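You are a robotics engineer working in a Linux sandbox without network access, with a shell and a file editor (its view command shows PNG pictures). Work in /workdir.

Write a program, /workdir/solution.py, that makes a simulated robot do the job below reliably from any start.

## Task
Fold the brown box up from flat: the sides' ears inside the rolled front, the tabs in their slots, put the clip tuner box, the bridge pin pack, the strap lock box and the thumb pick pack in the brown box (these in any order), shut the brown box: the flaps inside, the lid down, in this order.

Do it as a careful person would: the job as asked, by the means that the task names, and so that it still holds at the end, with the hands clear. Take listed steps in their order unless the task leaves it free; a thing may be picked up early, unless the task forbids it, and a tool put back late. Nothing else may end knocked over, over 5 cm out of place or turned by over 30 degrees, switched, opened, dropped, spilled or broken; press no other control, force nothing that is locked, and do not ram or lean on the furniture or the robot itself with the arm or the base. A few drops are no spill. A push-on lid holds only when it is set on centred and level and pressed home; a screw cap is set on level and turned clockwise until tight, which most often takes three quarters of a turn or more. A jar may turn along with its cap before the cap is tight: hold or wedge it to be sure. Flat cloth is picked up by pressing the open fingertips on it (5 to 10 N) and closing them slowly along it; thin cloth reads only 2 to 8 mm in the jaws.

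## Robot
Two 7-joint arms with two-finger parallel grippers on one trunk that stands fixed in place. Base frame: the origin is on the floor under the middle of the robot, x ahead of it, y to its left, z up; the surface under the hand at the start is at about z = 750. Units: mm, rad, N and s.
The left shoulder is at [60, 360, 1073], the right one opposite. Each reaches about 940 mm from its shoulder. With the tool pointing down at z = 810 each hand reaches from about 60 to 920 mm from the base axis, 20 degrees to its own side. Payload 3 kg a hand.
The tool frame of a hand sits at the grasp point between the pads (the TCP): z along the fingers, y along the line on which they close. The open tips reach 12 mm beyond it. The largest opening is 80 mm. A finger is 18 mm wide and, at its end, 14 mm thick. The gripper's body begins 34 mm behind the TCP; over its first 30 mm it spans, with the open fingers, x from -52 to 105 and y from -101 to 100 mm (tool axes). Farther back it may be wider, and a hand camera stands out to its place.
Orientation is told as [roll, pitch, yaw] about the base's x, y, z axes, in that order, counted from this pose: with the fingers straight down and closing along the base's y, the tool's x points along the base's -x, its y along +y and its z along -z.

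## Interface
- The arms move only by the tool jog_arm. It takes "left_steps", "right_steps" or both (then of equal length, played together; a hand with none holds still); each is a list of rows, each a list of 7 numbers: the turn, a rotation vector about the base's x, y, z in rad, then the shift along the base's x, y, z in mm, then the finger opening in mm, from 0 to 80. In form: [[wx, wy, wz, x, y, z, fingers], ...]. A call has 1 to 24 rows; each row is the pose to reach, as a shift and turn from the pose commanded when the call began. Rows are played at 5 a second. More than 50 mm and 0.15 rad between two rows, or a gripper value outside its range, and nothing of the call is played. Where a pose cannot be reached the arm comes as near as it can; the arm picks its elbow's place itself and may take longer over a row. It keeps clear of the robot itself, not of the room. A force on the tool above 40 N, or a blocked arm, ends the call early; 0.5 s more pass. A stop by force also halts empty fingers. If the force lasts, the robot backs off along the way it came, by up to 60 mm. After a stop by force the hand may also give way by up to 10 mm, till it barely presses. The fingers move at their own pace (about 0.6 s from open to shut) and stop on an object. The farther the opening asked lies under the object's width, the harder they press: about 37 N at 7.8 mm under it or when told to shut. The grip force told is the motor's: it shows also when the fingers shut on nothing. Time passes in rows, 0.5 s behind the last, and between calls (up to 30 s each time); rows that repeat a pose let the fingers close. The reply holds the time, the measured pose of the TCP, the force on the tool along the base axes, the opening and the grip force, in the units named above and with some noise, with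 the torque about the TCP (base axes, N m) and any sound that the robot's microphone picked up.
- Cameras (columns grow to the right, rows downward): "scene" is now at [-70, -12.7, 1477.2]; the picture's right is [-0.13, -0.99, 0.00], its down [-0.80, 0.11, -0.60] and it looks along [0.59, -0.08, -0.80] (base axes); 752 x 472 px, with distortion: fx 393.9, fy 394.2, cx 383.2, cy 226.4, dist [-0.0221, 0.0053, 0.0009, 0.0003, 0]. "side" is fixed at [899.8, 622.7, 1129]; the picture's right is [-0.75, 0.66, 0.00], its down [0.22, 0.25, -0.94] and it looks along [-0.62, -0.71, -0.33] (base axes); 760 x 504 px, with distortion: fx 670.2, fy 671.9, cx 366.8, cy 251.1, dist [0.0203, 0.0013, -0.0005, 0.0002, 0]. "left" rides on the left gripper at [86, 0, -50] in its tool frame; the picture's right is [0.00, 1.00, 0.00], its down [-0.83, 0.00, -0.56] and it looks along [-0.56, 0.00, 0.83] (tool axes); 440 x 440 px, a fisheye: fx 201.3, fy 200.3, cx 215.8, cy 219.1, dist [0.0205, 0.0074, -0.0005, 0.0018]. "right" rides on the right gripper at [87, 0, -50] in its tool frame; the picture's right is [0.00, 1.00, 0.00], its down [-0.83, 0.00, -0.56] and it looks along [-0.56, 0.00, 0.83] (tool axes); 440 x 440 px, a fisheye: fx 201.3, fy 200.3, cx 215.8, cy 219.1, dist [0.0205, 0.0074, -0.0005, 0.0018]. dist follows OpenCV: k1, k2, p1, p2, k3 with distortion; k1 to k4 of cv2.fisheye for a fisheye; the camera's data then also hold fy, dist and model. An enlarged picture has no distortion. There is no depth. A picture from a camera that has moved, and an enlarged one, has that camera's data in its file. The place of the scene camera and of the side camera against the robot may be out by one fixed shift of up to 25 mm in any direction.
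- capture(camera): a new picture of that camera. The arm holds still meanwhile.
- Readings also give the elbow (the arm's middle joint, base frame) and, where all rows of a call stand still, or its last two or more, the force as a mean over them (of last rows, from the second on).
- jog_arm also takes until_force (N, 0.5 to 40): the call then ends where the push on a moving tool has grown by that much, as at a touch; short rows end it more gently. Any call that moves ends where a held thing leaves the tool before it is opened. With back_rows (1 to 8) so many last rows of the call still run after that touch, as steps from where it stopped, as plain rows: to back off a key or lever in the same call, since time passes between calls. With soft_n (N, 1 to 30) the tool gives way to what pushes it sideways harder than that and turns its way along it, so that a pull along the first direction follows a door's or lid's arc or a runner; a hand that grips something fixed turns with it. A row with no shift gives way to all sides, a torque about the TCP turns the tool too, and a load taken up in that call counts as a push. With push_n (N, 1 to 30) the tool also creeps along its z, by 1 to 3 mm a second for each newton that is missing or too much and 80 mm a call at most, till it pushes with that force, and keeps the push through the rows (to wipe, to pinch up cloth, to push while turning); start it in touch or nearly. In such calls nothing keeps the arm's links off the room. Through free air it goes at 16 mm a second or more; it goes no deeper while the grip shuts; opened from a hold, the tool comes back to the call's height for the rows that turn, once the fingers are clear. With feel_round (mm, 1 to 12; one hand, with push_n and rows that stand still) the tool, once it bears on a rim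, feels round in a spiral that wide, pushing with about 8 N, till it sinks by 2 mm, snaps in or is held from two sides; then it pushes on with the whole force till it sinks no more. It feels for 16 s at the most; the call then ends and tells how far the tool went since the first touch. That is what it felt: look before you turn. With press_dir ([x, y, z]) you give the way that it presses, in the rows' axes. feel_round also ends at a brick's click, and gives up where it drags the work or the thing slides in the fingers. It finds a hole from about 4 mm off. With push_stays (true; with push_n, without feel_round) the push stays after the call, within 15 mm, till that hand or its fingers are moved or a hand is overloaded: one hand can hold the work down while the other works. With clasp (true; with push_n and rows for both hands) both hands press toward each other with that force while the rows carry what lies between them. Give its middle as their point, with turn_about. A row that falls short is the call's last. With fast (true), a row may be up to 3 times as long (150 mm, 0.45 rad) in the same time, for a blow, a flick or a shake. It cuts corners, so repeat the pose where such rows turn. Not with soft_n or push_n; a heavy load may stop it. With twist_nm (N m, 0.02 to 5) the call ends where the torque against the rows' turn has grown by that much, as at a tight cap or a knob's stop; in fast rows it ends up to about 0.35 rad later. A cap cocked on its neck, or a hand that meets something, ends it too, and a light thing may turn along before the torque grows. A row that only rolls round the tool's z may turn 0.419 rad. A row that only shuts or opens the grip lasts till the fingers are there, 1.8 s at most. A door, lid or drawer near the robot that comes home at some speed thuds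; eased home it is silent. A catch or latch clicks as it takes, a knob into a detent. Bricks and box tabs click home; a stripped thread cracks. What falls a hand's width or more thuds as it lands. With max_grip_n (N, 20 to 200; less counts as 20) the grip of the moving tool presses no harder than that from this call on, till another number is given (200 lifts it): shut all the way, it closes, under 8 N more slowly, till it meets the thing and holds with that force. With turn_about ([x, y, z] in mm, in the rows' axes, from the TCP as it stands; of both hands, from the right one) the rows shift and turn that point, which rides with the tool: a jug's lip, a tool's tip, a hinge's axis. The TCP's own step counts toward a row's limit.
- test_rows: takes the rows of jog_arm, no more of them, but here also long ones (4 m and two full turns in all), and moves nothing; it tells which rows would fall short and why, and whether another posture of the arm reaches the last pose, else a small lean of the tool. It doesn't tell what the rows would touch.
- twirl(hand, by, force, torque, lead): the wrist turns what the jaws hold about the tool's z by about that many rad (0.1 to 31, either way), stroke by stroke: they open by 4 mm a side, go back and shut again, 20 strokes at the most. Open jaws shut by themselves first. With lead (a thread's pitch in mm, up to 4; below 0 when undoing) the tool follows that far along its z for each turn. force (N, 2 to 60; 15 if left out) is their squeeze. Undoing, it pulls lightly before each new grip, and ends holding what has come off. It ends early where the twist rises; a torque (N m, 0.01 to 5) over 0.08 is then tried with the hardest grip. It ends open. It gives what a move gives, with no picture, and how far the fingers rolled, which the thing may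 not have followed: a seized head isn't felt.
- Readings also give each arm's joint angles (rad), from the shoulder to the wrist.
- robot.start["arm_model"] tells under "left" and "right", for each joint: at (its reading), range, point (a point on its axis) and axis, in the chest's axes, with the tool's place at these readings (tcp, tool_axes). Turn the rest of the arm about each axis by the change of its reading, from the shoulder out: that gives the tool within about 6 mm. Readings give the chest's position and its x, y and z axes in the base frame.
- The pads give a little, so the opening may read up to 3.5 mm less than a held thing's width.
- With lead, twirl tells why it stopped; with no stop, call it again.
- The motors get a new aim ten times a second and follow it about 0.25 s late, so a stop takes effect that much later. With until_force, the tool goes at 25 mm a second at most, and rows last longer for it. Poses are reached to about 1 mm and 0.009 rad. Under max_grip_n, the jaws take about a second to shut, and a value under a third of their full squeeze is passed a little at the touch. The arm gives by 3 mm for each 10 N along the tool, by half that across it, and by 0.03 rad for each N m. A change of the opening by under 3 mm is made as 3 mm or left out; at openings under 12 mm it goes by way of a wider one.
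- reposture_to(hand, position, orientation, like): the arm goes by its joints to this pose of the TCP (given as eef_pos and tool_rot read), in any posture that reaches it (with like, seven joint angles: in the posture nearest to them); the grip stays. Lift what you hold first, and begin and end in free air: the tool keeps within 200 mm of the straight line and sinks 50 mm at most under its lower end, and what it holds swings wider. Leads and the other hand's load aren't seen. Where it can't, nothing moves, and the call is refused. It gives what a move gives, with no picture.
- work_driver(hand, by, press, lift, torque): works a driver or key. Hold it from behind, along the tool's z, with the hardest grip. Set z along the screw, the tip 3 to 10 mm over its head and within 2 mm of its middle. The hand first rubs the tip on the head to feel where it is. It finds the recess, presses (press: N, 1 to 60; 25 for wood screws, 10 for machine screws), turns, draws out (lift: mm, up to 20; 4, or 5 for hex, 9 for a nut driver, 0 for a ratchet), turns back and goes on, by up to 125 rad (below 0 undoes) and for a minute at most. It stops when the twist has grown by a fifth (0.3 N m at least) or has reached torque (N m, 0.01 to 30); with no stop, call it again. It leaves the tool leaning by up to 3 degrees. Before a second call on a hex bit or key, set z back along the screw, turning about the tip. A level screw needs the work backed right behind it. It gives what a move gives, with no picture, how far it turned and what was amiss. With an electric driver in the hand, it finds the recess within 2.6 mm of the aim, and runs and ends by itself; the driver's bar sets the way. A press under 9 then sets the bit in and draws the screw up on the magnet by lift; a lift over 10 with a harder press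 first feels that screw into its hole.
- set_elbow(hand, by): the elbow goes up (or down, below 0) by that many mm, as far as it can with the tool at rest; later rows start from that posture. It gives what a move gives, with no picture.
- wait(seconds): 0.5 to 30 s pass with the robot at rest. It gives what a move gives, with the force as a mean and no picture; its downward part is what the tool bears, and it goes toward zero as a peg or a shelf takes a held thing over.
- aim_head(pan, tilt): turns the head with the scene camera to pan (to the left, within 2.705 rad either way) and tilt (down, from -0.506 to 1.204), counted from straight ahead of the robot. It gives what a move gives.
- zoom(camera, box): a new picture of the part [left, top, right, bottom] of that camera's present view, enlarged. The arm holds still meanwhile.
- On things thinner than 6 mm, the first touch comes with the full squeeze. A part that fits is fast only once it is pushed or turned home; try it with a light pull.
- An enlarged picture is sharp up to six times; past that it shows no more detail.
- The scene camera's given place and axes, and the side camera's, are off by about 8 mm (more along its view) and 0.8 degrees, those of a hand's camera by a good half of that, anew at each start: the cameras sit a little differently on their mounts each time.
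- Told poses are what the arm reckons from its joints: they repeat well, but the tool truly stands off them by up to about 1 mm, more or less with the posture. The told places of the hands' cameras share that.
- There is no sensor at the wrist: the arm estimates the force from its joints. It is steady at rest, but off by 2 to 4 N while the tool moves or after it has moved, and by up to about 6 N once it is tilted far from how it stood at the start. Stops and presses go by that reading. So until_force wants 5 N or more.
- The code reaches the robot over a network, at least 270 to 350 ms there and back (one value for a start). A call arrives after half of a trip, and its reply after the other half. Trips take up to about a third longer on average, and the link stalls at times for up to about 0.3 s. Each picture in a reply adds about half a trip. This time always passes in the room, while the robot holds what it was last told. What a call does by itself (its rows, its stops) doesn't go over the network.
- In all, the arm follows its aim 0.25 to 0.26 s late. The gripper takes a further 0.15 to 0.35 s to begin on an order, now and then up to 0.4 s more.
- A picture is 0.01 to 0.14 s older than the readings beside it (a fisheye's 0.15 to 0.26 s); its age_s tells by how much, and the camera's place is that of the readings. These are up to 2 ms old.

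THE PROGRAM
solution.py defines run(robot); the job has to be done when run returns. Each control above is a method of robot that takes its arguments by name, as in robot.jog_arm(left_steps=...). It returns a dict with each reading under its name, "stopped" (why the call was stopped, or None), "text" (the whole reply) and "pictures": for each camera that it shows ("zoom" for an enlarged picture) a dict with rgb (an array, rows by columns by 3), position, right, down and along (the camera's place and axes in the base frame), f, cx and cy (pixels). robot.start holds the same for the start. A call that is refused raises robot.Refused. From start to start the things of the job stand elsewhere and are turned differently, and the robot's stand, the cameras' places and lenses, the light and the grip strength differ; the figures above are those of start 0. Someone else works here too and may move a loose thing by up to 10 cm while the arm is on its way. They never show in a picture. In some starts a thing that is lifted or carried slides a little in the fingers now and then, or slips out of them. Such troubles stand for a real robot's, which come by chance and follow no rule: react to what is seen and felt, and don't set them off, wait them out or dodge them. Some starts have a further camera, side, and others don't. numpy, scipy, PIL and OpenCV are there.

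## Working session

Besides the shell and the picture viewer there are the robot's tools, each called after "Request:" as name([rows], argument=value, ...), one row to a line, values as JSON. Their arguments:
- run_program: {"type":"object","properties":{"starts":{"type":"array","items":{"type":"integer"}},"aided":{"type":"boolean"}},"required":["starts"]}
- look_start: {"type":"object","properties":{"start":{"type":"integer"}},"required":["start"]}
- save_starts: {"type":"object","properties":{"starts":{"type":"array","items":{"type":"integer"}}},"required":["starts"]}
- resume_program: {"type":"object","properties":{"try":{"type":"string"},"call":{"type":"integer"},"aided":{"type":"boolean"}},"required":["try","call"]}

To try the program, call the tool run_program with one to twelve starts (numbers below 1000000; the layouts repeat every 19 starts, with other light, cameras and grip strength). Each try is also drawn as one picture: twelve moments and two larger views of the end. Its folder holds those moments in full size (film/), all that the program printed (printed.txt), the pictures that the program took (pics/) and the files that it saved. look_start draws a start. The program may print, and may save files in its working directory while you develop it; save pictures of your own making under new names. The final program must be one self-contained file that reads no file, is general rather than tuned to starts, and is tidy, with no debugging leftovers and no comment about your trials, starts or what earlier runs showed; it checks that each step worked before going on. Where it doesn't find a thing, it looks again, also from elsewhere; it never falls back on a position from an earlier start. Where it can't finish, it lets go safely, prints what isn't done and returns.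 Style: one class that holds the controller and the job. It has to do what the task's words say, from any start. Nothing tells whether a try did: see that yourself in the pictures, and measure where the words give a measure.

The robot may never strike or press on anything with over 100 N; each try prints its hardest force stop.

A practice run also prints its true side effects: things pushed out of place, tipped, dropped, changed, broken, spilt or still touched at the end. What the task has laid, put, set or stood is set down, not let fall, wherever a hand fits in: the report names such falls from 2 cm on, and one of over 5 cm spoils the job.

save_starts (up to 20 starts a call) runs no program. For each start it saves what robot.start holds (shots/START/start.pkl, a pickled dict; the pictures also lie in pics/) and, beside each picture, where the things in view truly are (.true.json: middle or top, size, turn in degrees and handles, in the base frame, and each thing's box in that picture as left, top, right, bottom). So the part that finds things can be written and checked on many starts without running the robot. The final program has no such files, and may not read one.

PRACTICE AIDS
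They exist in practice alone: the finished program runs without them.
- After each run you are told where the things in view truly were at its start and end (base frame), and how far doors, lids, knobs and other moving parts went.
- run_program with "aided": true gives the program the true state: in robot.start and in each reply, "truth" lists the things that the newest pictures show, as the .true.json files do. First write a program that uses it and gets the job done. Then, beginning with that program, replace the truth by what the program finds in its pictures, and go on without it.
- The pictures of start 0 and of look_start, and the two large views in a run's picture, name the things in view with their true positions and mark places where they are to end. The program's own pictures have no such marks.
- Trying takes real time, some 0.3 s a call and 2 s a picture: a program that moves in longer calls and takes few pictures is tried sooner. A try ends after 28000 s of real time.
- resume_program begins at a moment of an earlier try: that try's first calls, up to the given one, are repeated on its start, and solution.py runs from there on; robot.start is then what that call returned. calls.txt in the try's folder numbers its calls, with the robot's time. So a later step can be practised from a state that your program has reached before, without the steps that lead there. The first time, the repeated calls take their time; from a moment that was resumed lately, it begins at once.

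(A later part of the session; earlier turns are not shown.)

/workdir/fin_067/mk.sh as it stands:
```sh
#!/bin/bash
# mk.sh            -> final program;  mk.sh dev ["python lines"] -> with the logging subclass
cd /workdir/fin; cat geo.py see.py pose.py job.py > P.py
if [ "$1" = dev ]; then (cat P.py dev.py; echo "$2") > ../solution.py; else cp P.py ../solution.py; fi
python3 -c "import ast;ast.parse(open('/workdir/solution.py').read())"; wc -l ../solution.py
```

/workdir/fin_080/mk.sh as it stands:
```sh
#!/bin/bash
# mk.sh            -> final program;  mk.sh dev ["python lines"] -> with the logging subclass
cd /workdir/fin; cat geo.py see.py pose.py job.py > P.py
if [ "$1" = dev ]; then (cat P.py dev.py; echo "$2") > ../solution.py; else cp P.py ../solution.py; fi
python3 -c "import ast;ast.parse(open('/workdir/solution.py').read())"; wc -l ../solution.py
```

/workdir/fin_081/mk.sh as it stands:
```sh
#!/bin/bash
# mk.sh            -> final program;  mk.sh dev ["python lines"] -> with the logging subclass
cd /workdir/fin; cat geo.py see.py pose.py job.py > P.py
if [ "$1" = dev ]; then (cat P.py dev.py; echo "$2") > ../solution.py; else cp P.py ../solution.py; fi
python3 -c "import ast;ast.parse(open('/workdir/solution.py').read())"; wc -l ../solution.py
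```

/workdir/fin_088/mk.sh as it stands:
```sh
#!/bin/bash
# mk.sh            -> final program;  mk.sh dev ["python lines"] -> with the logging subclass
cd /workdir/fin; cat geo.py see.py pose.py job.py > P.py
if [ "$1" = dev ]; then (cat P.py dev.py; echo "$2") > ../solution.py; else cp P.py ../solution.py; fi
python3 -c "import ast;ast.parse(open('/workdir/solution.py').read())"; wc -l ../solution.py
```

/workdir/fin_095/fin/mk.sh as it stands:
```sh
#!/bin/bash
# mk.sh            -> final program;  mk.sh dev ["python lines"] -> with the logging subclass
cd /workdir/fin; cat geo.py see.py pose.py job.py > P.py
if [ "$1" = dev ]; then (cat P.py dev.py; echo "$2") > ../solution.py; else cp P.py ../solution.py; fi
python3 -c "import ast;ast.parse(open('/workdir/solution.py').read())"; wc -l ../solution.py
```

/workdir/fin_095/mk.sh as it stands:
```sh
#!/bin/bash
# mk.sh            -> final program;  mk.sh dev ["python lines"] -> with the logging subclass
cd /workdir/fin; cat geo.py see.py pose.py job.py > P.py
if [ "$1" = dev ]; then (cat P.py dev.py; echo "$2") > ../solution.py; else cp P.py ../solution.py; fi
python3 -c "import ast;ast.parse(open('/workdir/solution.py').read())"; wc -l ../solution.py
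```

```bash
cd /workdir/fin && cat geo.py pose.py dev.py
```

```text
"""Folds a mailer box up from flat, packs four small goods into it and shuts it.

Box frame: origin under the middle of the box's floor, +y toward the lid, +x away from
the robot ("far"), z up from the bench.  Lengths are in mm, angles in degrees.
A pose is (position of the TCP, tool axes, finger opening).
"""
from contextlib import suppress
from functools import partial
from itertools import product

import cv2
import numpy as np
from scipy.spatial.transform import Rotation

LEFT, RIGHT = HANDS = ('left', 'right')
FAR, BACK, NEAR, FRONT = 0, 90, 180, -90        # bearings in the box frame
DOWN = np.diag([-1., 1., -1.])                  # tool axes with the fingers straight down
UP = np.array([0., 0., 1.])

# The blank: hinge lines, panel depths and half the thickness of the board.
SIDE_X, WING_X, EAR_Y = 68.6, 64.5, 88.2
FRONT_Y, TOP_Y, INNER_Y, BACK_Y, LID_Y, FLAP_Y = -91.7, -141.6, -148.5, 91.7, 141.6, 314.5
SIDE_D, WING_D, HALF = 49.4, 40.5, 1.4

BENCH_Z = 750
SHOULDER = {LEFT: (60, 360), RIGHT: (60, -360)}
# Joint angles with both elbows swung to the left, so that the wrists can lean every way.
POSTURE = {LEFT: [-1.82, 1.05, 1.79, 2.63, -1.12, 1.22, -.77], RIGHT: [-1, -.8, 1.36, 2.58, .96, 1.04, -1.9]}
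ELBOW_OUT = [1.9, -.9, -1.5, 2.45, -1, 1.07, -.6]  # the right arm, swung away from the lid and the left arm
CARRY_Z = {LEFT: 90, RIGHT: 61}                    # the left hand carries over the lid's raised flap

# Where a hand's shut fingertips can stand against the far outline of the flat blank.
CONTACTS = {LEFT: ((71.3, 336), (120.7, 280), (120.7, 235), (120.7, 192), (131.8, 120)),
            RIGHT: ((80.8, -162), (131.8, -115), (133.3, -70), (133.3, -30), (133.3, 10))}

# name: (length, width, height), colour against white, size along y in the box, place in the box
GOODS = {
    'clip tuner box': ((62, 45, 18), (-.24, -.31), 45, (-22.5, -31.5)),
    'bridge pin pack': ((55, 36, 16), (0, .02), 55, (35.5, -26.5)),
    'thumb pick pack': ((50, 40, 17), (-.22, .12), 50, (-33, 36.5)),
    'strap lock box': ((56, 42, 18), (.48, .02), 42, (25, 42)),
}

# Colours as log ratios (red/green, green/blue), and how far each camera may sit off its told place.
WOOD, GLARE_FROM_WOOD, CARD_FROM_WOOD, WHITE_FROM_CARD = (.46, .31), (-.15, -.17), (-.28, -.02), (-.15, -.26)
CAMERA_ERROR = {'scene': np.array([16, 16, 18, .8, .8, .8]),
                LEFT: np.array([4, 4, 7, .5, .5, .5]), RIGHT: np.array([4, 4, 7, .5, .5, .5])}


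def mirrored(half):
    return half + [(-x, y) for x, y in half[::-1]]


# name: (parent, point on the hinge, hinge axis, outline when flat)
PANELS = {
    'floor': (None, (0, 0), (1, 0), mirrored([(SIDE_X, FRONT_Y), (SIDE_X, BACK_Y)])),
    'front': ('floor', (0, FRONT_Y), (-1, 0), mirrored([(69, TOP_Y), (69, FRONT_Y)])),
    'top': ('front', (0, TOP_Y), (-1, 0), mirrored([(67, INNER_Y), (67, TOP_Y)])),
    'inner': ('top', (0, INNER_Y), (-1, 0), mirrored(
        [(20, -197), (22, -200.5), (53, -200.5), (55, -197), (63, -197), (66, INNER_Y)])),
    'back': ('floor', (0, BACK_Y), (1, 0), mirrored([(68, BACK_Y), (68, LID_Y)])),
    'lid': ('back', (0, LID_Y), (1, 0), mirrored([(WING_X, LID_Y), (WING_X, FLAP_Y)])),
    'flap': ('lid', (0, FLAP_Y), (1, 0), mirrored([(59, FLAP_Y), (47.5, 356)])),
}
for name, g in (('far', 1), ('near', -1)):
    PANELS[name + ' side'] = ('floor', (g * SIDE_X, 0), (0, -g), [
        (g * x, y) for x, y in ((SIDE_X, -88), (118, -88), (118, 88), (SIDE_X, 88))])
    PANELS[name + ' wing'] = ('lid', (g * WING_X, 0), (0, -g), [
        (g * x, y) for x, y in ((WING_X, 147.6), (73, 149.6), (82, 155.6), (89.6, 164.2), (98, 178),
                                (105.4, 193.6), (105.4, 291.2), (WING_X, 307.8))])
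    for end, f, tip in ((' front ear', -1, 149), (' back ear', 1, 145.5)):
        PANELS[name + end] = (name + ' side', (0, f * EAR_Y), (f, 0), [
            (g * x, f * y) for x, y in ((71.5, EAR_Y), (116.5, EAR_Y), (116.5, tip - 20),
                                        (106.5, tip), (71.5, tip))])

ROLLED = dict.fromkeys(('front', 'top', 'inner', 'near side', 'far side', 'near front ear', 'far front ear'), 90)
SPRUNG = {'front': 52, 'top': 52, 'inner': 64}   # the rolled front while it is not latched
SHUT = {'back': 90, 'lid': 91, 'flap': 89}


def vec(*values):
    return np.array(values, float)


def cos_sin(angle):
    return np.cos(np.radians(angle)), np.sin(np.radians(angle))


def rot(rotvec):
    return cv2.Rodrigues(np.asarray(rotvec, float))[0]


def rotvec(matrix):
    return Rotation.from_matrix(matrix).as_rotvec()


def rx(angle):
    return rot((np.radians(angle), 0, 0))


def ry(angle):
    return rot((0, np.radians(angle), 0))


def rz(angle):
    return rot((0, 0, np.radians(angle)))


# ---------------------------------------------------------------- poses of a hand

def tool(yaw=0, lean=0, toward=0):
    """Tool axes: fingers down and turned by yaw, the hand's body then leaned toward a bearing."""
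    return rz(toward) @ ry(lean) @ rz(yaw - toward) @ DOWN


def facing(out, lean):
    """Tool axes with the camera and the lean toward a bearing, and the fingers spread across it."""
    return tool(out + 180, lean, out)


def yaw_and_lean(hand, axes):
    """Tool axes as a yaw within the wrist's range and a lean as a rotation vector."""
    axis = np.cross(-UP, axes[:, 2])
    lean = axis * np.arctan2(np.linalg.norm(axis), -axes[2, 2]) / (np.linalg.norm(axis) + 1e-12)
    upright, lowest = rot(-lean) @ axes @ DOWN, -115 if hand == RIGHT else -255
    return (np.degrees(np.arctan2(upright[1, 0], upright[0, 0])) - lowest) % 360 + lowest, lean


def at(point, axes, spot, opening):
    """The pose that puts a spot of the tool at a point."""
    return vec(*point) - axes @ spot, axes, opening


def tips(x, y, out, lean, opening, z):
    """The pose with the fingertips over a point and their lowest edge at height z."""
    return at((x, y, z + 7 * abs(cos_sin(lean)[1])), facing(out, lean), (0, 0, 12), opening)


def against(hinge, out, angle, depth, lean, opening, overlap=14, bite=3.5, floor=2.5, flip=False):
    """The pose with the fingers' sides on the outer face of a panel that rises at an angle.

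    The tips reach past the panel's edge by overlap, press in by bite and stay above floor.
    With flip, the camera is on the panel's side of the hand.
    """
    outward, (c, s), (cl, sl) = vec(*cos_sin(out), 0), cos_sin(angle), cos_sin(lean)
    along, normal = c * outward + s * UP, s * outward - c * UP
    finger, across = sl * outward + cl * UP, cl * outward - sl * UP
    if angle < 90 - lean:
        point = hinge + depth * along + HALF * normal - overlap * finger - bite * outward / cl
    else:
        point = hinge + (depth - overlap) * along + (HALF - bite + max(0, -15 * across @ normal)) * normal
    point = point + finger * max(0, floor - (point + 16 * across)[2]) / cl
    return at(point, tool(out if flip else out + 180, lean, out), (8.8 if flip else -8.8, 0, 12), opening)


def shifted(pose, x=0, y=0, z=0):
    return pose[0] + (x, y, z), *pose[1:]


def opened(pose, opening):
    return *pose[:2], opening


def hinged(pose, y, angle, z=HALF):
    """The pose turned about a hinge that runs along x."""
    return (0, y, z) + rx(angle) @ (pose[0] - (0, y, z)), rx(angle) @ pose[1], pose[2]


def in_base(frame, pose):
    return to_base(frame, pose[0]), rz(frame['yaw']) @ pose[1], pose[2]


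def in_frame(frame, pose):
    return to_frame(frame, pose[0]), rz(-frame['yaw']) @ pose[1], pose[2]


def arc(first, last, step=13):
    return np.linspace(first, last, int(np.ceil(abs(last - first) / step)) + 1)


FRONT_GRIP = vec(0, -88.3, 32), tool(), 0
SIDE_GRIP = vec(69.5, -60, 40), facing(FRONT, 30), 0


def roomy(hand, frame, pose):
    """The pose, moved away from the robot if the arm would be cramped there."""
    x, y, _ = to_frame(frame, (*SHOULDER[hand], 0)) - pose[0]
    return shifted(pose, max(0, x + np.sqrt(max(0, 340 ** 2 - y ** 2))))


def home(hand, frame):
    """The pose from which a hand looks at the box from its own end."""
    if hand == RIGHT:
        return roomy(hand, frame, tips(40, -190, FRONT, 0, 80, 180))
    return roomy(hand, frame, tips(40, 390 - 2 * max(0, reach_to(hand, frame, 40, 390) - 730), BACK, 0, 80, 180))


def waypoint(hand, frame, pose):
    """An upright pose between a hand's home and a pose, clear of the other hand's way."""
    (x, y, z), axes, opening = pose
    if hand == RIGHT:
        x, y = .6 * vec(x, y) + .4 * home(hand, frame)[0][:2]
    else:
        x, y = x + 25 * np.sign(x), min(y + 170, home(hand, frame)[0][1])
    return roomy(hand, frame, (vec(x, y, max(z, 120) + 20), tool(yaw_and_lean(hand, axes)[0]), opening))


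def on_flap(pose, flap, lid, pull=0):
    """A pose on the flat flap, carried along as the flap folds and as the lid rises and is pulled outward."""
    return hinged(shifted(hinged(pose, FLAP_Y, flap), y=pull), BACK_Y, lid)


def flap_grip(opening=0, back=0):
    return vec(0, FLAP_Y + 27 + back, HALF), rx(-90) @ tool(), opening


def on_lid(angle, distance, out=0):
    """A point of the lid, at a distance from its hinge, when it has swung up by an angle."""
    wall, along = vec(0, *cos_sin(min(90, .68 * angle))), vec(0, *cos_sin(angle))
    return (0, BACK_Y, HALF) + (LID_Y - BACK_Y) * wall + distance * along + out * vec(0, along[2], -along[1])


def on_top(angle, lean, distance=71, astride=True):
    """The pose with one fingertip on the back of the lid and the other one behind it, or with both together."""
    point = on_lid(angle, distance, HALF + max(0, 15.3 * cos_sin(180 - angle - lean)[1]))
    return at(point, tool(0, lean, BACK), (0, -40, 12), 80) if astride else at(point, facing(BACK, lean), (8.8, 0, 12), 0)


def fingertip(out, y, z, lean):
    """The pose with the shut fingers coming from the front or the back, their leading edge at a point."""
    return at((0, y, z), facing(out, lean), (-8.8, 0, 12), 0)


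# ---------------------------------------------------------------- room on the bench

def frame_at(frame, x, y, yaw=0):
    x, y, _ = to_base(frame, (x, y, 0))
    return {'x': x, 'y': y, 'yaw': frame['yaw'] + yaw}


def place_in(frame, other):
    """Where one frame lies in another: x, y and yaw."""
    return *to_frame(frame, (other['x'], other['y'], 0))[:2], other['yaw'] - frame['yaw']


def distance(frame, other):
    return np.hypot(frame['x'] - other['x'], frame['y'] - other['y'])


def reach_to(hand, frame, x=0, y=0):
    return np.linalg.norm(to_base(frame, (x, y, 0))[:2] - SHOULDER[hand])


def swept(frames):
    """Points of the flat blank at each of its places."""
    points = np.vstack([*[points[::2, 0] for points in BORDERS.values()], np.linspace((0, -90, 0), (0, 310, 0), 12)])
    return np.concatenate([to_base(frame, points) for frame in frames])


def with_room(frame):
    """Places of the blank that together cover the room which the fingers need round it."""
    return [frame_at(frame, x, y) for x in (-25, 0, 25) for y in (-15, 15)]


def meets(points, frame, length, width):
    """Whether one of the points lies in a rectangle round a frame."""
    return np.any(np.all(np.abs(to_frame(frame, points)[:, :2]) < (length / 2, width / 2), 1))


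def beside_blank(hand, contact, gap, z):
    """The pose with the fingertips a gap off their contact on the outline of the flat blank."""
    x, y = contact
    return tips(x + gap * np.sign(x), y, FRONT if hand == RIGHT else BACK, -12 * (hand == LEFT and x < 0), 0, z)


def behind_blank(shift, gap, z):
    """The pose with two fingertips on the end of the flat blank from which it is shifted lengthwise."""
    return tips(0, -209.3 - gap, FRONT, 0, 60, z) if shift > 0 else tips(0, 364.8 + gap, BACK, 0, 60, z)


def fingertips(frame, pose):
    place, axes, opening = pose
    ys = opening / 2 + vec(0, 8, 16)
    return to_base(frame, place + vec(*[(x, y, 12) for x in (-9, 9) for y in (*ys, *-ys)]) @ axes.T)


def hooking_range(edge):
    """How far from the bench's edge the box may lie for a finger to get under its near side, clear of the robot's stand."""
    return np.clip(307 - edge['x'], 80, 95), 102


def slide_plan(box, edge):
    """The blank's places as it is pushed sideways to the edge, and the pairs of contacts that can do it.

    Friction acts as if at y = 55 with a radius of gyration of 150.
    """
    def side(force):
        return 1 if force > -1400 else -1

    x, y, yaw = place_in(edge, frame_at(box, 0, 55))
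    push, twist = (x + 1 - np.mean(hooking_range(edge))) / cos_sin(yaw / 2)[0], np.radians(yaw) * 150 ** 2
    dx, dy = push * vec(*cos_sin(yaw / 2))
    frames = [frame_at(frame_at(edge, x - k * dx, y - k * dy, (1 - k) * yaw), 0, -55) for k in np.linspace(0, 1, 6)]
    return frames, [{LEFT: (left[0] * side((55 - right[1]) * push - twist), left[1]),
                     RIGHT: (right[0] * side((left[1] - 55) * push + twist), right[1])}
                    for left in CONTACTS[LEFT] for right in CONTACTS[RIGHT] if left[1] - right[1] > 145]


def work_place(box, edge):
    """The place near the blank's own at which both hands reach all of its panels."""
    def strain(frame):
        return sum(max(0, excess) ** 2 for excess in (
            reach_to(LEFT, frame, 40, 390) - 740, reach_to(RIGHT, frame, 0, 240) - 770, -110 - frame['y'],
            325 - reach_to(LEFT, frame, -77, 225), 297 - reach_to(RIGHT, frame, -115, -125),
            345 - reach_to(RIGHT, frame, 0, -195)))

    y = place_in(edge, slide_plan(box, edge)[0][-1])[1]
    x = np.clip(405 + min(to_frame(edge, (*SHOULDER[hand], 0))[0] for hand in HANDS), 100, 160)
    return frame_at(edge, x, y + min(range(-200, 201, 10), key=lambda k: strain(frame_at(edge, x, y + k)) + 2 * abs(k)))


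def needed_lean(hand, place):
    """How far a hand has to lean away from its shoulder to reach a place on the bench."""
    return 4 * round(np.interp(reach_to(hand, place), (235, 320, 755, 857), (28, 0, 0, -24)) / 4)


def outward_yaw(hand, place):
    return np.degrees(np.arctan2(place['y'] - SHOULDER[hand][1], place['x'] - SHOULDER[hand][0]))


def grips_on(name, good, yaw, lean):
    """The two frames on one of the goods, the one nearer to a yaw first, in which the fingers close along y."""
    length, width, _ = GOODS[name][0]
    quarters = sorted(range(-6, 7), key=lambda k: abs(good['yaw'] + 90 * k - yaw))[:2]
    return [{**good, 'yaw': good['yaw'] + 90 * k, 'lean': lean, 'across': (width, length)[k % 2],
             'along': (length, width)[k % 2]} for k in quarters]


def over_good(grip, z, opening):
    """In a grip frame, the pose that holds one of the goods at height z."""
    return vec(0, 0, 19 + z), tool(0, grip['lean'], FAR), opening


def good_outline(name, good):
    return to_base(good, border(good_corners(name, {'x': 0, 'y': 0, 'yaw': 0})[:, :2], 6)[:, 0])


# ================================================================ development only
import glob, pickle, time, traceback, json
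cv2.setNumThreads(1)
AB = lambda n: ''.join(w[0] if len(n.split()) > 1 else w[:2] for w in n.split())


def tname(n):
    n = n.replace('brown box ', '').replace('right ', 'far ').replace('left ', 'near ').replace('lid wing', 'wing')
    return {'front wall': 'front', 'wall top': 'top', 'inner wall': 'inner', 'back wall': 'back', 'lid flap': 'flap'}.get(n, n)


class Spy:
    def __init__(s, robot, job):
        s.r, s.job, s.start, s.Refused = robot, job, robot.start, robot.Refused

    def __getattr__(s, name):
        def call(**kw):
            try:
                r = getattr(s.r, name)(**kw)
            except s.Refused as e:
                s.job.log('  REFUSED', name, str(e)[:200]); raise
            s.job.saw(name, kw, r)
            return r
        return call


class Dev(BoxPacker):
    STOP = SRC = None; SHOTS = ()

    def PRE(s): s.look({})

    def __init__(s, robot):
        s.f = open('log.txt', 'w'); s.T = {}; s.fresh = set(); s.finished = []; s.hist = {}; s.now = 0; s.peak = {}; s.touches = []; s.looks = []; s.pics = []; s.scams = {}; s.n = 0
        start = robot.start
        if 'left_eef_pos' not in start: start = robot.start = robot.wait(seconds=.5)
        super().__init__(Spy(robot, s))
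        s.saw('start', {}, start)
        if start['time_s'] > .6:
            key = (start['time_s'], *start['left_eef_pos'], *start['right_eef_pos'])
            for f in sorted(glob.glob('/workdir/runs/*/state.pkl'))[::-1]:
                try: H = pickle.load(open(f, 'rb'))
                except Exception: continue
                k = [k for k in H if np.abs(np.subtract(k, key)).max() < .6]
                if k:
                    s.__dict__.update(H[k[-1]]); s.log('resumed', f[-28:], s.finished[-1:]); s.views = [s.view(h) for h in HANDS]; break
            else:
                H = pickle.load(open(f'/workdir/runs/{s.SRC}/state.pkl', 'rb')); aims = s.aims
                s.__dict__.update([v for k, v in H.items() if k[0] <= start['time_s']][-1]); s.aims = aims
                s.log('resumed loosely', s.finished[-1:]); s.PRE()
        s.skip = list(s.finished)

    def log(s, *a):
        print(*[np.round(x, 1) if isinstance(x, (np.ndarray, float)) else x for x in a], file=s.f, flush=True)

    def saw(s, name, kw, r):
        s.now = r.get('time_s', s.now)
        for t in r.get('truth') or []:
            if r.get('pictures'): s.T[tname(t['name'])] = t; s.fresh.add(tname(t['name']))
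        for c, p in (r.get('pictures') or {}).items():
            if c in HANDS: s.pics.append((c, {**p, 'rgb': cv2.imencode('.png', p['rgb'])[1]}))
            elif c != 'zoom': s.scams[c] = {**p, 'rgb': np.zeros(p['rgb'].shape[:2] + (0,))}
        for h in HANDS:
            if h + '_ft_force' in r: s.peak[h] = max(s.peak.get(h, 0), np.linalg.norm(r[h + '_ft_force']))
        if 'right_joint angles' in r: s.q2 = min(getattr(s, 'q2', 9), r['right_joint angles'][1])
        extra = [l[:170] for l in r['text'].split('\n') if 'out of reach' in l or l.startswith('heard')]
        if name == 'set_elbow': extra.append(f"elbow {kw['hand']} {kw['by']:.0f} -> {r[kw['hand'] + '_elbow']}")
        if r.get('stopped') and not ('until_force' in kw and 'limit' not in r['stopped']): extra.append(r['stopped'][:90])
        if extra:
            where = [f.name + ':' + str(f.lineno) for f in traceback.extract_stack() if f.name not in ('call', 'saw', 'play', 'move', 'travel', 'logged', 'ease_elbows')][-1]
            s.log('  !', s.now, where, *extra)
            if s.box and not extra[0].startswith('heard'): s.hands(r)

    def hands(s, r=None):
        r = r or s.reading
        s.log('    ', *[f"{h[0]}{np.round(to_frame(s.box, r[h + '_eef_pos'])).astype(int)} w{r[h + '_width']} F{np.round(rz(-s.box['yaw']) @ r[h + '_ft_force']).astype(int)} q{np.round(r[h + '_joint angles'], 1)}" for h in HANDS])

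    def shot(s, name, p=(0, 60, 50), half=300):
        c = 'side' if 'side' in s.scams else 'scene'; cam = s.scams[c]; P = to_base(s.box, p)
        u, v = project({**cam, 'axes': np.array([cam['right'], cam['down'], cam['along']]).T}, P)
        k = half * cam['f'] / np.linalg.norm(P - cam['position']); H, W = cam['rgb'].shape[:2]
        s.fresh = set()
        try: r = s.robot.zoom(camera=c, box=[int(max(0, u - k)), int(max(0, v - k * H / W)), int(min(W, u + k)), int(min(H, v + k * H / W))])
        except s.robot.Refused: return
        s.n += 1; cv2.imwrite(f'v_{s.n:02d}{name}.jpg', r['pictures']['zoom']['rgb'][:, :, ::-1])
        b = s.T.get('brown box')
        s.log('  shot', s.n, name, *[f"{AB(n)}={s.T[n]['now']:.0f}" for n in PANELS if n in s.fresh and 'now' in s.T[n]], b and np.round(to_frame(s.box, b['centre'])), b and b['yaw'] - round(s.box['yaw']))

    def move(s, *a, **k):
        super().move(*a, **k)
        who = traceback.extract_stack()[-2].name
        if who in s.SHOTS: s.shot(who[:9]); s.hands()
        if who == 'fold_flap' and list(a[0]) == [LEFT] and s.width(LEFT) > 45 and len(a[0][LEFT]) == 1:
            p, axes, _ = s.aim(LEFT); s.shot('flap', p, 120); t = s.T.get('flap')
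            s.log('  flap', 'flap' in s.fresh, t and (to_frame(s.box, t['centre']) - p) @ axes)

    def true_box(s):
        b = s.T.get('brown box')
        if not b or 'brown box' not in s.fresh: return None
        return {'x': b['centre'][0], 'y': b['centre'][1], 'yaw': b['yaw'], **{n: s.T[n]['now'] for n in PANELS if n in s.fresh and 'now' in s.T[n]}}

    def report(s, before, expected):
        t = s.true_box(); x, y, yaw = place_in(s.edge, s.box)
        o = [f'at({x:.0f},{s.box["y"]:.0f},{yaw:.1f})']
        if before: o.append('moved(%.0f,%.0f,%.1f)' % place_in(before, s.box))
        if t: o.append('err(%.1f,%.1f,%.1f)' % place_in(t, s.box))
        o += [f"{AB(n)}={s.box.get(n, 0):.0f}" + (f"/{t[n]:.0f}" if t and n in t else '') for n in PANELS if n in expected or t and n in t and abs(t[n] - s.box.get(n, 0)) > 9]
        s.log('  look', s.now, *o, f'q{LAST[0]:.2f}', 'F%.0f,%.0f' % (s.peak[LEFT], s.peak[RIGHT]), f'q2={s.q2:.2f}' * (s.q2 < -1.6), *s.touches); s.touches = []; s.q2 = 9; s.peak = {h: 0 for h in HANDS}

    def look(s, expected):
        s.fresh = set(); before = dict(s.box)
        try: super().look(expected)
        finally:
            s.looks.append(dict(pics=s.pics[-len(s.views):], before=before, expected=expected, truth=s.true_box(), T=dict(s.T), errors=s.errors, card=s.card, box=dict(s.box))); s.pics = []
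            pickle.dump(s.looks, open('looks.pkl', 'wb')); s.report(before, expected)

    def spot(s, name, views, around=None, reach=300):
        old = s.goods.get(name); ok = super().spot(name, views, around, reach); t = s.T.get(name); g = s.goods.get(name)
        e = t and g and (*place_in({'x': t['centre'][0], 'y': t['centre'][1], 'yaw': 0}, g)[:2], (g['yaw'] - t['yaw'] + 90) % 180 - 90)
        if around is not None or not ok and not old or ok and old and np.hypot(*place_in(old, g)[:2]) > 15 or e and name in s.fresh and np.hypot(*e[:2]) > 8:
            s.log('  spot', AB(name), ok, reach, f'{BEST[0]:.2f}', g and 'at(%.0f,%.0f,%.0f)' % place_in(s.box, g), e and 'err(%.1f,%.1f,%.1f)' % e, '' if name in s.fresh else 'stale')
        BEST[0] = 0
        return ok

    def carry(s, name, grip, target, floor=0):
        if not floor: s.log('  park', AB(name), 'from(%.0f,%.0f,%.0f)' % place_in(s.box, grip), 'to(%.0f,%.0f,%.0f)' % place_in(s.box, target), 'lean%.0f' % grip['lean'])
        return super().carry(name, grip, target, floor)

    def skim(s, fingers):
        z = super().skim(fingers); s.log('  skim', *map(float, z.values())); return z

    def touching(s, hand, level):
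        s.touches.append(f"{hand[0]}{level - s.height(hand) + s.rise[hand]:+.1f}/{s.reading[hand + '_ft_force'][2]:.0f}N"); return super().touching(hand, level)

    def push_sideways(s):
        s.log('  contacts', *s.contacts().values()); super().push_sideways()

    def survey(s):
        if s.work: return
        super().survey(); s.report(None, {})
        s.log('  edge', np.array(place_in({'x': 0, 'y': 0, 'yaw': s.edge['yaw']}, s.edge)[0]), float(s.edge['yaw']), 'work(%.0f,%.0f)' % (s.work['x'], s.work['y']), len(s.goods))
        s.mark('survey')

    def mark(s, what):
        s.finished.append(what); l = s.reading = s.robot.wait(seconds=.5)
        s.hist[(l['time_s'], *l['left_eef_pos'], *l['right_eef_pos'])] = pickle.loads(pickle.dumps({k: getattr(s, k) for k in ('aims', 'errors', 'box', 'edge', 'work', 'card', 'goods', 'clicks', 'rise', 'bumps', 'overlying', 'posture', 'finished', 'T', 'scams')}))
        pickle.dump(s.hist, open('state.pkl', 'wb')); s.log('MARK', l['time_s'], what)

    def achieve(s, what, done, step, expected=None, attempts=3):
        key = what + ' ' + ','.join(map(str, (expected or {}).values()))
        if 'clear' in what: key = None
        if key in s.skip: s.skip.remove(key); return
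        if 'roll' in what and s.clicks: return
        def logged():
            try: step()
            except RuntimeError as e:
                s.log('  TROUBLE', str(e)[:80]); s.hands(); s.shot('trouble'); raise
        super().achieve(what, done, logged, expected, attempts)
        if key: s.mark(key)
        if s.STOP and s.STOP in what: raise SystemExit


LAST, BEST, _fit, _good = [0], [0], fit_box, find_good
def fit_box(*a, **k):
    r = _fit(*a, **k); LAST[0] = r[2]; return r
def find_good(*a, **k):
    r = _good(*a, **k); BEST[0] = max(BEST[0], r[0]); return r


def run(robot):
    job = Dev(robot)
    try: job.run()
    except SystemExit: pass
    except Exception: job.log(traceback.format_exc())
    if job.box: job.shot('end')
    job.log('END', job.now, round(time.process_time()))
```

```bash
cd /workdir/fin && cat see.py; cat show.py
```

```text
# ---------------------------------------------------------------- the model of the box

def border(outline, step):
    """Points along an outline, each with the direction of its edge and the panel's normal."""
    corners = np.array([(x, y, HALF) for x, y in outline])
    rows = []
    for a, b in zip(corners, np.roll(corners, -1, 0)):
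        length = np.linalg.norm(b - a)
        count = max(1, round(length / step))
        rows += [(a + (b - a) * (i + .5) / count, (b - a) / length, UP) for i in range(count)]
    return np.array(rows)


def polygon(outline):
    """An outline with extra corners, so that it bends with a fisheye's picture."""
    corners = np.array([(x, y, HALF) for x, y in outline])
    return np.concatenate([np.linspace(a, b, 1 + int(np.linalg.norm(b - a) / 25), endpoint=False)
                           for a, b in zip(corners, np.roll(corners, -1, 0))])


BORDERS = {name: border(panel[3], 6) for name, panel in PANELS.items()}
POLYGONS = {name: polygon(panel[3]) for name, panel in PANELS.items()}


def panel_frames(box):
    """For each panel the turn and shift that take it from flat to its place in the base frame.

    A box is a dict of x, y, yaw and the angles of the panels that are folded.
    """
    frames = {None: (rz(box['yaw']), vec(box['x'], box['y'], BENCH_Z))}
    for name, (parent, point, axis, _) in PANELS.items():
        turn = rot(np.radians(box.get(name, 0)) * vec(*axis, 0))
        axes, shift = frames[parent]
        point = vec(*point, HALF)
        frames[name] = axes @ turn, shift + axes @ (point - turn @ point)
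    return frames


def box_borders(box):
    """Places, edge directions and normals of the border points of all panels."""
    frames = panel_frames(box)
    rows = np.concatenate([points @ frames[name][0].T + (frames[name][1], (0, 0, 0), (0, 0, 0))
                           for name, points in BORDERS.items()])
    return np.moveaxis(rows, 1, 0)


def box_polygons(box):
    frames = panel_frames(box)
    return [points @ frames[name][0].T + frames[name][1] for name, points in POLYGONS.items()]


def to_base(frame, points):
    return np.asarray(points, float) @ rz(frame['yaw']).T + (frame['x'], frame['y'], BENCH_Z)


def to_frame(frame, points):
    return (np.asarray(points, float) - (frame['x'], frame['y'], BENCH_Z)) @ rz(frame['yaw'])


def rectangle(x0, x1, y0, y1, z=0):
    return vec((x0, y0, z), (x1, y0, z), (x1, y1, z), (x0, y1, z))


def good_corners(name, place, z=0):
    length, width, _ = GOODS[name][0]
    return to_base(place, rectangle(-length / 2, length / 2, -width / 2, width / 2, z))


# ---------------------------------------------------------------- pictures

def project(view, points):
    """Pixels at which a picture shows points of the base frame."""
    x, y, z = np.moveaxis((points - view['position']) @ view['axes'], -1, 0)
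    if view.get('model') == 'fisheye':
        r = np.hypot(x, y) + 1e-9
        t = np.arctan2(r, z)
        k = t * np.polyval([*view['dist'][::-1], 1], t * t) / r
        u, v = x * k, y * k
    else:
        u, v = x / np.maximum(z, 1), y / np.maximum(z, 1)
        if view.get('model') == 'radial':
            k1, k2, p1, p2, k3 = view['dist']
            r2 = np.minimum(u * u + v * v, 4)
            k = 1 + r2 * (k1 + r2 * (k2 + r2 * k3))
            u, v = (u * k + 2 * p1 * u * v + p2 * (r2 + 2 * u * u),
                    v * k + p1 * (r2 + 2 * v * v) + 2 * p2 * u * v)
    return np.stack([view['cx'] + view['f'] * u, view['cy'] + view.get('fy', view['f']) * v], -1)


def sample(image, pixels):
    values = cv2.remap(image, pixels.reshape(len(pixels), -1, 2).astype(np.float32), None, cv2.INTER_LINEAR)
    return values.reshape(pixels.shape[:-1] + image.shape[2:])


def paint(shape, polygons):
    mask = np.zeros(shape[:2], np.uint8)
    for corners in polygons:
        cv2.fillPoly(mask, [np.clip(corners * 16, -1e5, 1e5).round().astype(np.int32)], 1, shift=4)
    return mask.astype(np.float32)


def chroma(rgb):
    """Log ratios red/green and green/blue, which shade leaves nearly unchanged."""
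    logs = np.log(rgb + 3)
    return logs[..., :2] - logs[..., 1:]


def likeness(colours, colour, limit=.25):
    return np.clip(1.2 * (1 - np.linalg.norm(colours - colour, axis=-1) / limit), 0, 1).astype(np.float32)


def commonest(colours, guess, radius):
    """The middle of the cluster of colours next to the guess."""
    for limit in (radius, radius * .7, radius * .5):
        near = colours[np.linalg.norm(colours - guess, axis=1) < limit]
        if len(near) > 100:
            guess = np.median(near, 0)
    return vec(*guess)


def make_view(camera, picture, card=None):
    """A picture with its camera, and maps of where it shows board, bench or something else."""
    view = {key: picture[key] for key in ('f', 'fy', 'cx', 'cy', 'model', 'dist') if key in picture}
    rgb = cv2.GaussianBlur(picture['rgb'].astype(np.float32), (0, 0), .7)
    rows, columns = np.indices(rgb.shape[:2])
    seen = np.ones(rgb.shape[:2], bool)
    if camera in HANDS:
        seen = ((np.hypot(columns - view['cx'], rows - view['cy']) < .475 * len(rgb))
                & (rows < view['cy'] + .65 * view['f']))
    colours, lit = chroma(rgb), seen & (rgb.max(2) > 30)
    some = colours[::2, ::2][lit[::2, ::2]]
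    if card is None:
        card = commonest(some, commonest(some, WOOD, .2) + CARD_FROM_WOOD, .09)
    wood = card - CARD_FROM_WOOD
    tones = np.vstack([np.linspace(card, wood, 6), np.linspace(wood + (.05, 0), wood + GLARE_FROM_WOOD, 5)])
    gaps = np.array([np.hypot(*np.moveaxis(colours - tone, -1, 0)) for tone in tones])
    other = np.clip(gaps.min(0) / .12 - .75, 0, 1)
    view.update(camera=camera, position=vec(*picture['position']), rgb=rgb, colour=card,
                axes=np.array([picture['right'], picture['down'], picture['along']], float).T,
                card=likeness(colours, card) * lit, wood=((1 - other) * (gaps.argmin(0) > 2) * lit).astype(np.float32),
                other=(other * seen).astype(np.float32), seen=seen.astype(np.float32))
    view['light'] = np.average(rgb.mean(2), weights=view['wood'] + 1e-6)
    view['cloth'] = ((colours[..., 1] > card[1] + .5) & lit).astype(np.float32)
    return view


def corrected(view, error):
    """The view with its camera shifted and turned in its own axes."""
    return {**view, 'position': view['position'] + view['axes'] @ error[:3],
            'axes': view['axes'] @ rot(np.radians(error[3:]))}


def board_map(view):
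    """Positive where a view shows board, negative where it surely does not."""
    return np.where(view['card'] > .5, view['card'], -view['wood'] - view['other'] / 4)


def grid(frame, xs, ys, z=0):
    """Points of a level plane in the base frame; rows go along the frame's y, columns along its x."""
    x, y = np.meshgrid(xs, ys)
    return to_base(frame, np.stack([x, y, np.full(x.shape, z)], -1))


def box_mask(view, box):
    return paint(view['seen'].shape, [project(view, points) for points in box_polygons(box)])


def search_box(views, box, reach, turn, step=5):
    """The place, within reach and turn of the given one, at which the box covers most board."""
    ticks = np.arange(-reach - 380, reach + 381, step)
    ground = grid(box, ticks, ticks)
    best = -np.inf, box
    maps = [sample(board_map(view), project(view, ground)) for view in views]
    for yaw in np.arange(-turn, turn + 1, 3):
        score = 0
        for view, board in zip(views, maps):
            shadows = [points + (points - view['position']) * ((points[:, 2:] - BENCH_Z) / (view['position'][2] - points[:, 2:]))
                       for points in box_polygons({**box, 'yaw': box['yaw'] + yaw})]
            size = 2 * (380 // step) + 1
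            shape = paint((size, size), [to_frame(box, points)[:, :2] / step + size // 2 for points in shadows])
            score = score + cv2.matchTemplate(board, 2 * shape - cv2.dilate(shape, np.ones((7, 7))), cv2.TM_CCORR)
        _, top, _, (column, row) = cv2.minMaxLoc(score)
        if top > best[0]:
            x, y, _ = to_base(box, (column * step - reach, row * step - reach, 0))
            best = top, {**box, 'x': x, 'y': y, 'yaw': box['yaw'] + yaw}
    return best[1]


def likeliest(views, box, changes):
    """The box with that change by which it covers most board and least bench; earlier ones go first."""
    maps = [board_map(view) for view in views]
    scores = [sum(np.sum(box_mask(view, {**box, **change}) * board) for view, board in zip(views, maps)) - 3 * i
              for i, change in enumerate(changes)]
    return {**box, **changes[np.argmax(scores)]}


def match_edges(view, box, reach):
    """Pairs the box's outline with edges between board and bench within reach mm of it."""
    place, along, normal = box_borders(box)
    mask, pixels = box_mask(view, box), project(view, place)
    tangent = project(view, place + along) - pixels
    across = tangent[:, ::-1] * (1, -1) / (np.linalg.norm(tangent, axis=1, keepdims=True) + 1e-9)
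    ahead, behind = sample(mask, pixels + 2.5 * across), sample(mask, pixels - 2.5 * across)
    across *= np.where(ahead < behind, 1, -1)[:, None]
    face = HALF * np.sign(np.sum((project(view, place + normal) - pixels) * across, 1, keepdims=True))
    pixels = project(view, place + face * normal)
    span = np.clip(reach * view['f'] / np.linalg.norm(place - view['position'], axis=1), 1.5, 25)[:, None]
    steps = np.arange(-np.ceil(span.max()) - 3, np.ceil(span.max()) + 3.1, .5)
    lines = pixels[:, None] + steps[:, None] * across[:, None]
    drop = cv2.filter2D(sample(view['card'], lines), -1, vec(.5, 1, 1, 1, .5, 0, -.5, -1, -1, -1, -.5)[None] / 4)
    best = np.argmax(drop * (1 - .3 * np.abs(steps) / span) * (np.abs(steps) <= span), 1)
    low, peak, high = (drop[np.arange(len(best)), np.clip(best + k, 0, len(steps) - 1)] for k in (-1, 0, 1))
    offset = steps[best] + np.clip(.25 * (high - low) / np.maximum(2 * peak - low - high, 1e-3), -.5, .5)
    edges = pixels + offset[:, None] * across
    outline = (np.minimum(ahead, behind) < .05) & (np.maximum(ahead, behind) > .9)
    plain = np.minimum(*[sample(view['card'] + view['wood'], pixels + k * across) for k in (3, -3)]) > .6
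    found = np.flatnonzero(outline & (peak > .3) & (sample(view['wood'], edges + 3 * across) > .6))
    return found, face[found], edges[found], across[found], np.sum(outline & plain)


def fit_box(views, box, names, cameras=(), reaches=(14, 9, 6, 4, 3, 3)):
    """Fits the named values of the box, and corrections of the named cameras, to the views.

    Gives the box, the corrections and the share of the visible outline that agrees.
    """
    def unpack(values):
        errors = dict(zip(cameras, values[len(names):].reshape(-1, 6)))
        return ({**box, **dict(zip(names, values))}, errors,
                [corrected(view, errors.get(view['camera'], np.zeros(6))) for view in views])

    def misses(values):
        guess, _, seen = unpack(values)
        place, _, normal = box_borders(guess)
        return np.concatenate([np.sum((project(view, place[i] + face * normal[i]) - edges) * across, 1)
                               for view, (i, face, edges, across, _) in zip(seen, matches)])

    start = values = np.concatenate([[box.get(name, 0) for name in names], np.zeros(6 * len(cameras))])
    prior = np.concatenate([np.full(len(names), 15), *[CAMERA_ERROR[name] for name in cameras]]) ** -2.
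    for reach in reaches:
        guess, _, seen = unpack(values)
        matches = [match_edges(view, guess, reach) for view in seen]
        miss, step = misses(values), np.zeros(len(values))
        slopes = np.array([misses(values + unit / 10) - miss for unit in np.eye(len(values))]).T * 10
        for scale in (reach / 2, reach / 3, reach / 4, reach / 4):
            weighted = slopes.T / (2 + 2 * ((miss + slopes @ step) / scale) ** 2) ** 2
            step = -np.linalg.solve(weighted @ slopes + np.diag(prior), weighted @ miss + prior * (values - start))
        values = values + step
    agreeing = np.sum(np.abs(miss + slopes @ step) < 1.5)
    return *unpack(values)[:2], agreeing / max(60, sum(match[4] for match in matches))


def refit_box(views, known, expected):
    """The box after a step that should have folded panels to the expected angles, and the share of it that agrees."""
    fits = []
    for reach, guess in product((0, 130, 300), (expected, {})):
        box = {**known, **guess}
        if reach:
            box = search_box(views, box, reach, 30)
        box = fit_box(views, box, ['x', 'y', 'yaw'], reaches=(20, 12, 8, 5))[0]
        box = likeliest(views, box, [{name: k * angle + (1 - k) * known.get(name, 0) for name, angle in expected.items()}
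                                     for k in arc(1, 0, .1)])
        for name, angle in expected.items():
            angles = sorted(arc(angle, min(0, known.get(name, 0)), 6), key=lambda a: abs(a - box[name]))
            box = likeliest(views, box, [{name: a} for a in angles])
        fits.append(fit_box(views, box, ['x', 'y', 'yaw', *expected], reaches=(8, 5, 3, 3))[::2])
        if fits[-1][1] > .72:
            break
    return max(fits, key=lambda fit: fit[1])


def find_edge(views, box):
    """The bench's front edge: a frame on it, beside the box, with x pointing into the bench."""
    def scan(frame, yaws, xs):
        found = []
        for yaw in yaws:
            turned = {**frame, 'yaw': frame['yaw'] + yaw}
            points, rise = grid(turned, xs, np.arange(-280, 600, 8)), 0
            for view in views:
                pixels = project(view, points)
                wood, known = sample(view['wood'], pixels), sample(view['seen'] - view['card'], pixels) > .5
                gap = round(3 / (xs[1] - xs[0])) + 1
                rise = rise + np.sum((wood[:, gap:] - wood[:, :-gap]) * known[:, gap:] * known[:, :-gap], 0)
            rise = np.convolve(rise, (1, 1, 1), 'same')
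            x, y, _ = to_base(turned, ((xs[rise.argmax()] + xs[rise.argmax() + gap]) / 2, 0, 0))
            found.append((rise.max(), {**turned, 'x': x, 'y': y}))
        return max(found, key=lambda pair: pair[0])

    _, edge = scan(box, np.arange(-45, 46), np.arange(-400, 40, 4))
    return scan(edge, np.arange(-1.5, 1.6, .25), np.arange(-14, 15))


def room_behind(box, points):
    """How far the lid's end of the flat blank can advance before it is under each point; below 0 where it is already."""
    x, y, _ = to_frame(box, points).T
    return y - np.interp(abs(x), (47, 59, 64, 107, 108), (360, 319, 312, 296, -1e3))


def lying_on(views, box):
    """Points at which all views show a thing other than cloth on the far half of the blank's lid."""
    points = grid(box, np.arange(0, 108, 2), np.arange(180, 360, 2), 3)
    points = points[np.min([sample(view['other'] - view['cloth'], project(view, points)) for view in views], 0) > .5]
    return points[room_behind(box, points) < 0]


def off_colour(tints, name, palest, deepest):
    """How far colours against white are from the shades of one of the goods."""
    colour = vec(*GOODS[name][1])
    return np.linalg.norm(tints - np.clip(tints @ colour / (colour @ colour), palest, deepest)[..., None] * colour, axis=-1)


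def find_good(view, name, around, reach, step=2.5, turns=range(0, 180, 6)):
    """The best match for one of the goods lying within reach of a point: its score and its place."""
    height = GOODS[name][0][2]
    frame, half = {'x': around[0], 'y': around[1], 'yaw': 0}, round(62 / step)
    ticks = np.arange(-half - round(reach / step), half + round(reach / step) + 1) * step
    pixels = project(view, grid(frame, ticks, ticks, height))
    other, seen, rgb = (sample(view[key], pixels) for key in ('other', 'seen', 'rgb'))
    white = view['colour'] + WHITE_FROM_CARD
    other = other * np.clip(2 - off_colour(chroma(rgb) - white, name, 0, 4) / .25, 0, 1).astype(np.float32)
    other = cv2.morphologyEx(other, cv2.MORPH_CLOSE, np.ones((round(6 / step) | 1,) * 2))
    mean = cv2.blur(rgb, (round(30 / step) | 1,) * 2)[half:-half, half:-half]
    off = {key: off_colour(chroma(mean) - white, key, .55, 1.2) for key in GOODS}
    doubt = (3 * np.maximum(off[name] - .12, 0) + 5 * (off[name] - np.min([*off.values()], 0))
             + np.maximum(1.25 - mean.mean(2) / view['light'], 0))
    sight = view['position'] - to_base(frame, (0, 0, 0))
    foot = np.clip(sight[:2] * height / sight[2], -18, 18)
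    best = -np.inf, None
    for yaw in turns:
        top = (good_corners(name, {'x': 0, 'y': 0, 'yaw': yaw})[:, :2]).astype(np.float32)
        hull = cv2.convexHull(np.vstack([top, top + foot.astype(np.float32)]))[:, 0]
        shape = cv2.resize(paint((8 * half + 4,) * 2, [hull * 4 / step + 4 * half + 1.5]), None, fx=.25, fy=.25,
                           interpolation=cv2.INTER_AREA)
        ring = cv2.dilate(shape, np.ones((2 * round(7 / step) + 1,) * 2)) - shape
        rim = shape - cv2.erode(shape, np.ones((2 * round(7 / step) + 1,) * 2))
        kernel = (rim / rim.sum() + shape / shape.sum()) / 2 - ring / ring.sum()
        _, score, _, (column, row) = cv2.minMaxLoc(cv2.matchTemplate(other + (1 - seen) / 2, kernel, cv2.TM_CCORR) - doubt)
        if score > best[0]:
            best = score, {'x': around[0] + ticks[half + column], 'y': around[1] + ticks[half + row], 'yaw': yaw}
    if step > 1:
        return find_good(view, name, (best[1]['x'], best[1]['y']), 14, 1, best[1]['yaw'] + np.arange(-12, 13, 1.5))
    return best
"""show.py RUN [start ...] [-t N] [-p pattern]: logs of a batch; montage of shots in /tmp/v.png"""
import sys,glob,os,re,cv2,numpy as np
a=sys.argv[1:];opt={}
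for k in('-t','-p','-g'):
    if k in a: i=a.index(k);opt[k]=a[i+1];del a[i:i+2]
run=a[0] if a and a[0]!='-' else sorted(glob.glob('/workdir/runs/*'))[-1].split('/')[-1][:3]
ds=sorted(glob.glob(f'/workdir/runs/{int(run):03d}_*'),key=lambda d:int(d.split('start')[-1]))
if a[1:]: ds=[d for d in ds if d.split('start')[-1] in a[1:]]
fs=[]
for d in ds:
    C={}
    if os.path.exists(d+'/calls.txt'): C={l.split()[1]:l.split()[0] for l in open(d+'/calls.txt') if ' wait' in l}
    L=open(d+'/log.txt').read().rstrip().split('\n') if os.path.exists(d+'/log.txt') else []
    o=[]
    for l in L:
        if l.startswith('MARK'):
            t=l.split()[1];m=f" #{C.get(t,'?')} "+' '.join(l.split()[2:])[:22].replace('fold the ','')
            if o and o[-1].startswith('  look'): o[-1]+=m;continue
            l='MARK'+m
        o.append(l)
    if '-g' in opt: o=[l for l in o if re.search(opt['-g'],l)]
    print('==',d.split('/')[-1]);print('\n'.join(l.replace('  look ',' ') for l in o[-int(opt.get('-t',999)):]))
    fs+=[f for f in sorted(glob.glob(d+'/v_*.jpg')) if re.search(opt.get('-p','.'),os.path.basename(f))]
if fs:
    fs=fs[:20];n=len(fs);c=1 if n==1 else 2 if n<=4 else 3 if n<=9 else 4;w=min(700,1400//c);h=w*2//3;ims=[]
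    for f in fs:
        im=cv2.imread(f);k=min(w/im.shape[1],h/im.shape[0]);im=cv2.resize(im,None,fx=k,fy=k,interpolation=cv2.INTER_AREA);o=np.zeros((h,w,3),np.uint8);o[:im.shape[0],:im.shape[1]]=im[:h,:w]
        cv2.putText(o,f.split('start')[-1][:-4].replace('/v_',' '),(5,18),0,.55,(0,255,255),2);ims.append(o)
    while len(ims)%c: ims.append(ims[0]*0)
    cv2.imwrite('/tmp/v.png',np.vstack([np.hstack(ims[i:i+c]) for i in range(0,len(ims),c)]))
```

```bash
cd /workdir/fin && ./mk.sh dev && python3 -c "import P" && df -h /workdir | tail -1 && du -sh /workdir/runs
```

```text
1722 ../solution.py
/dev/vda        252G  5.0G   77G   7% /
3.4G	/workdir/runs
```

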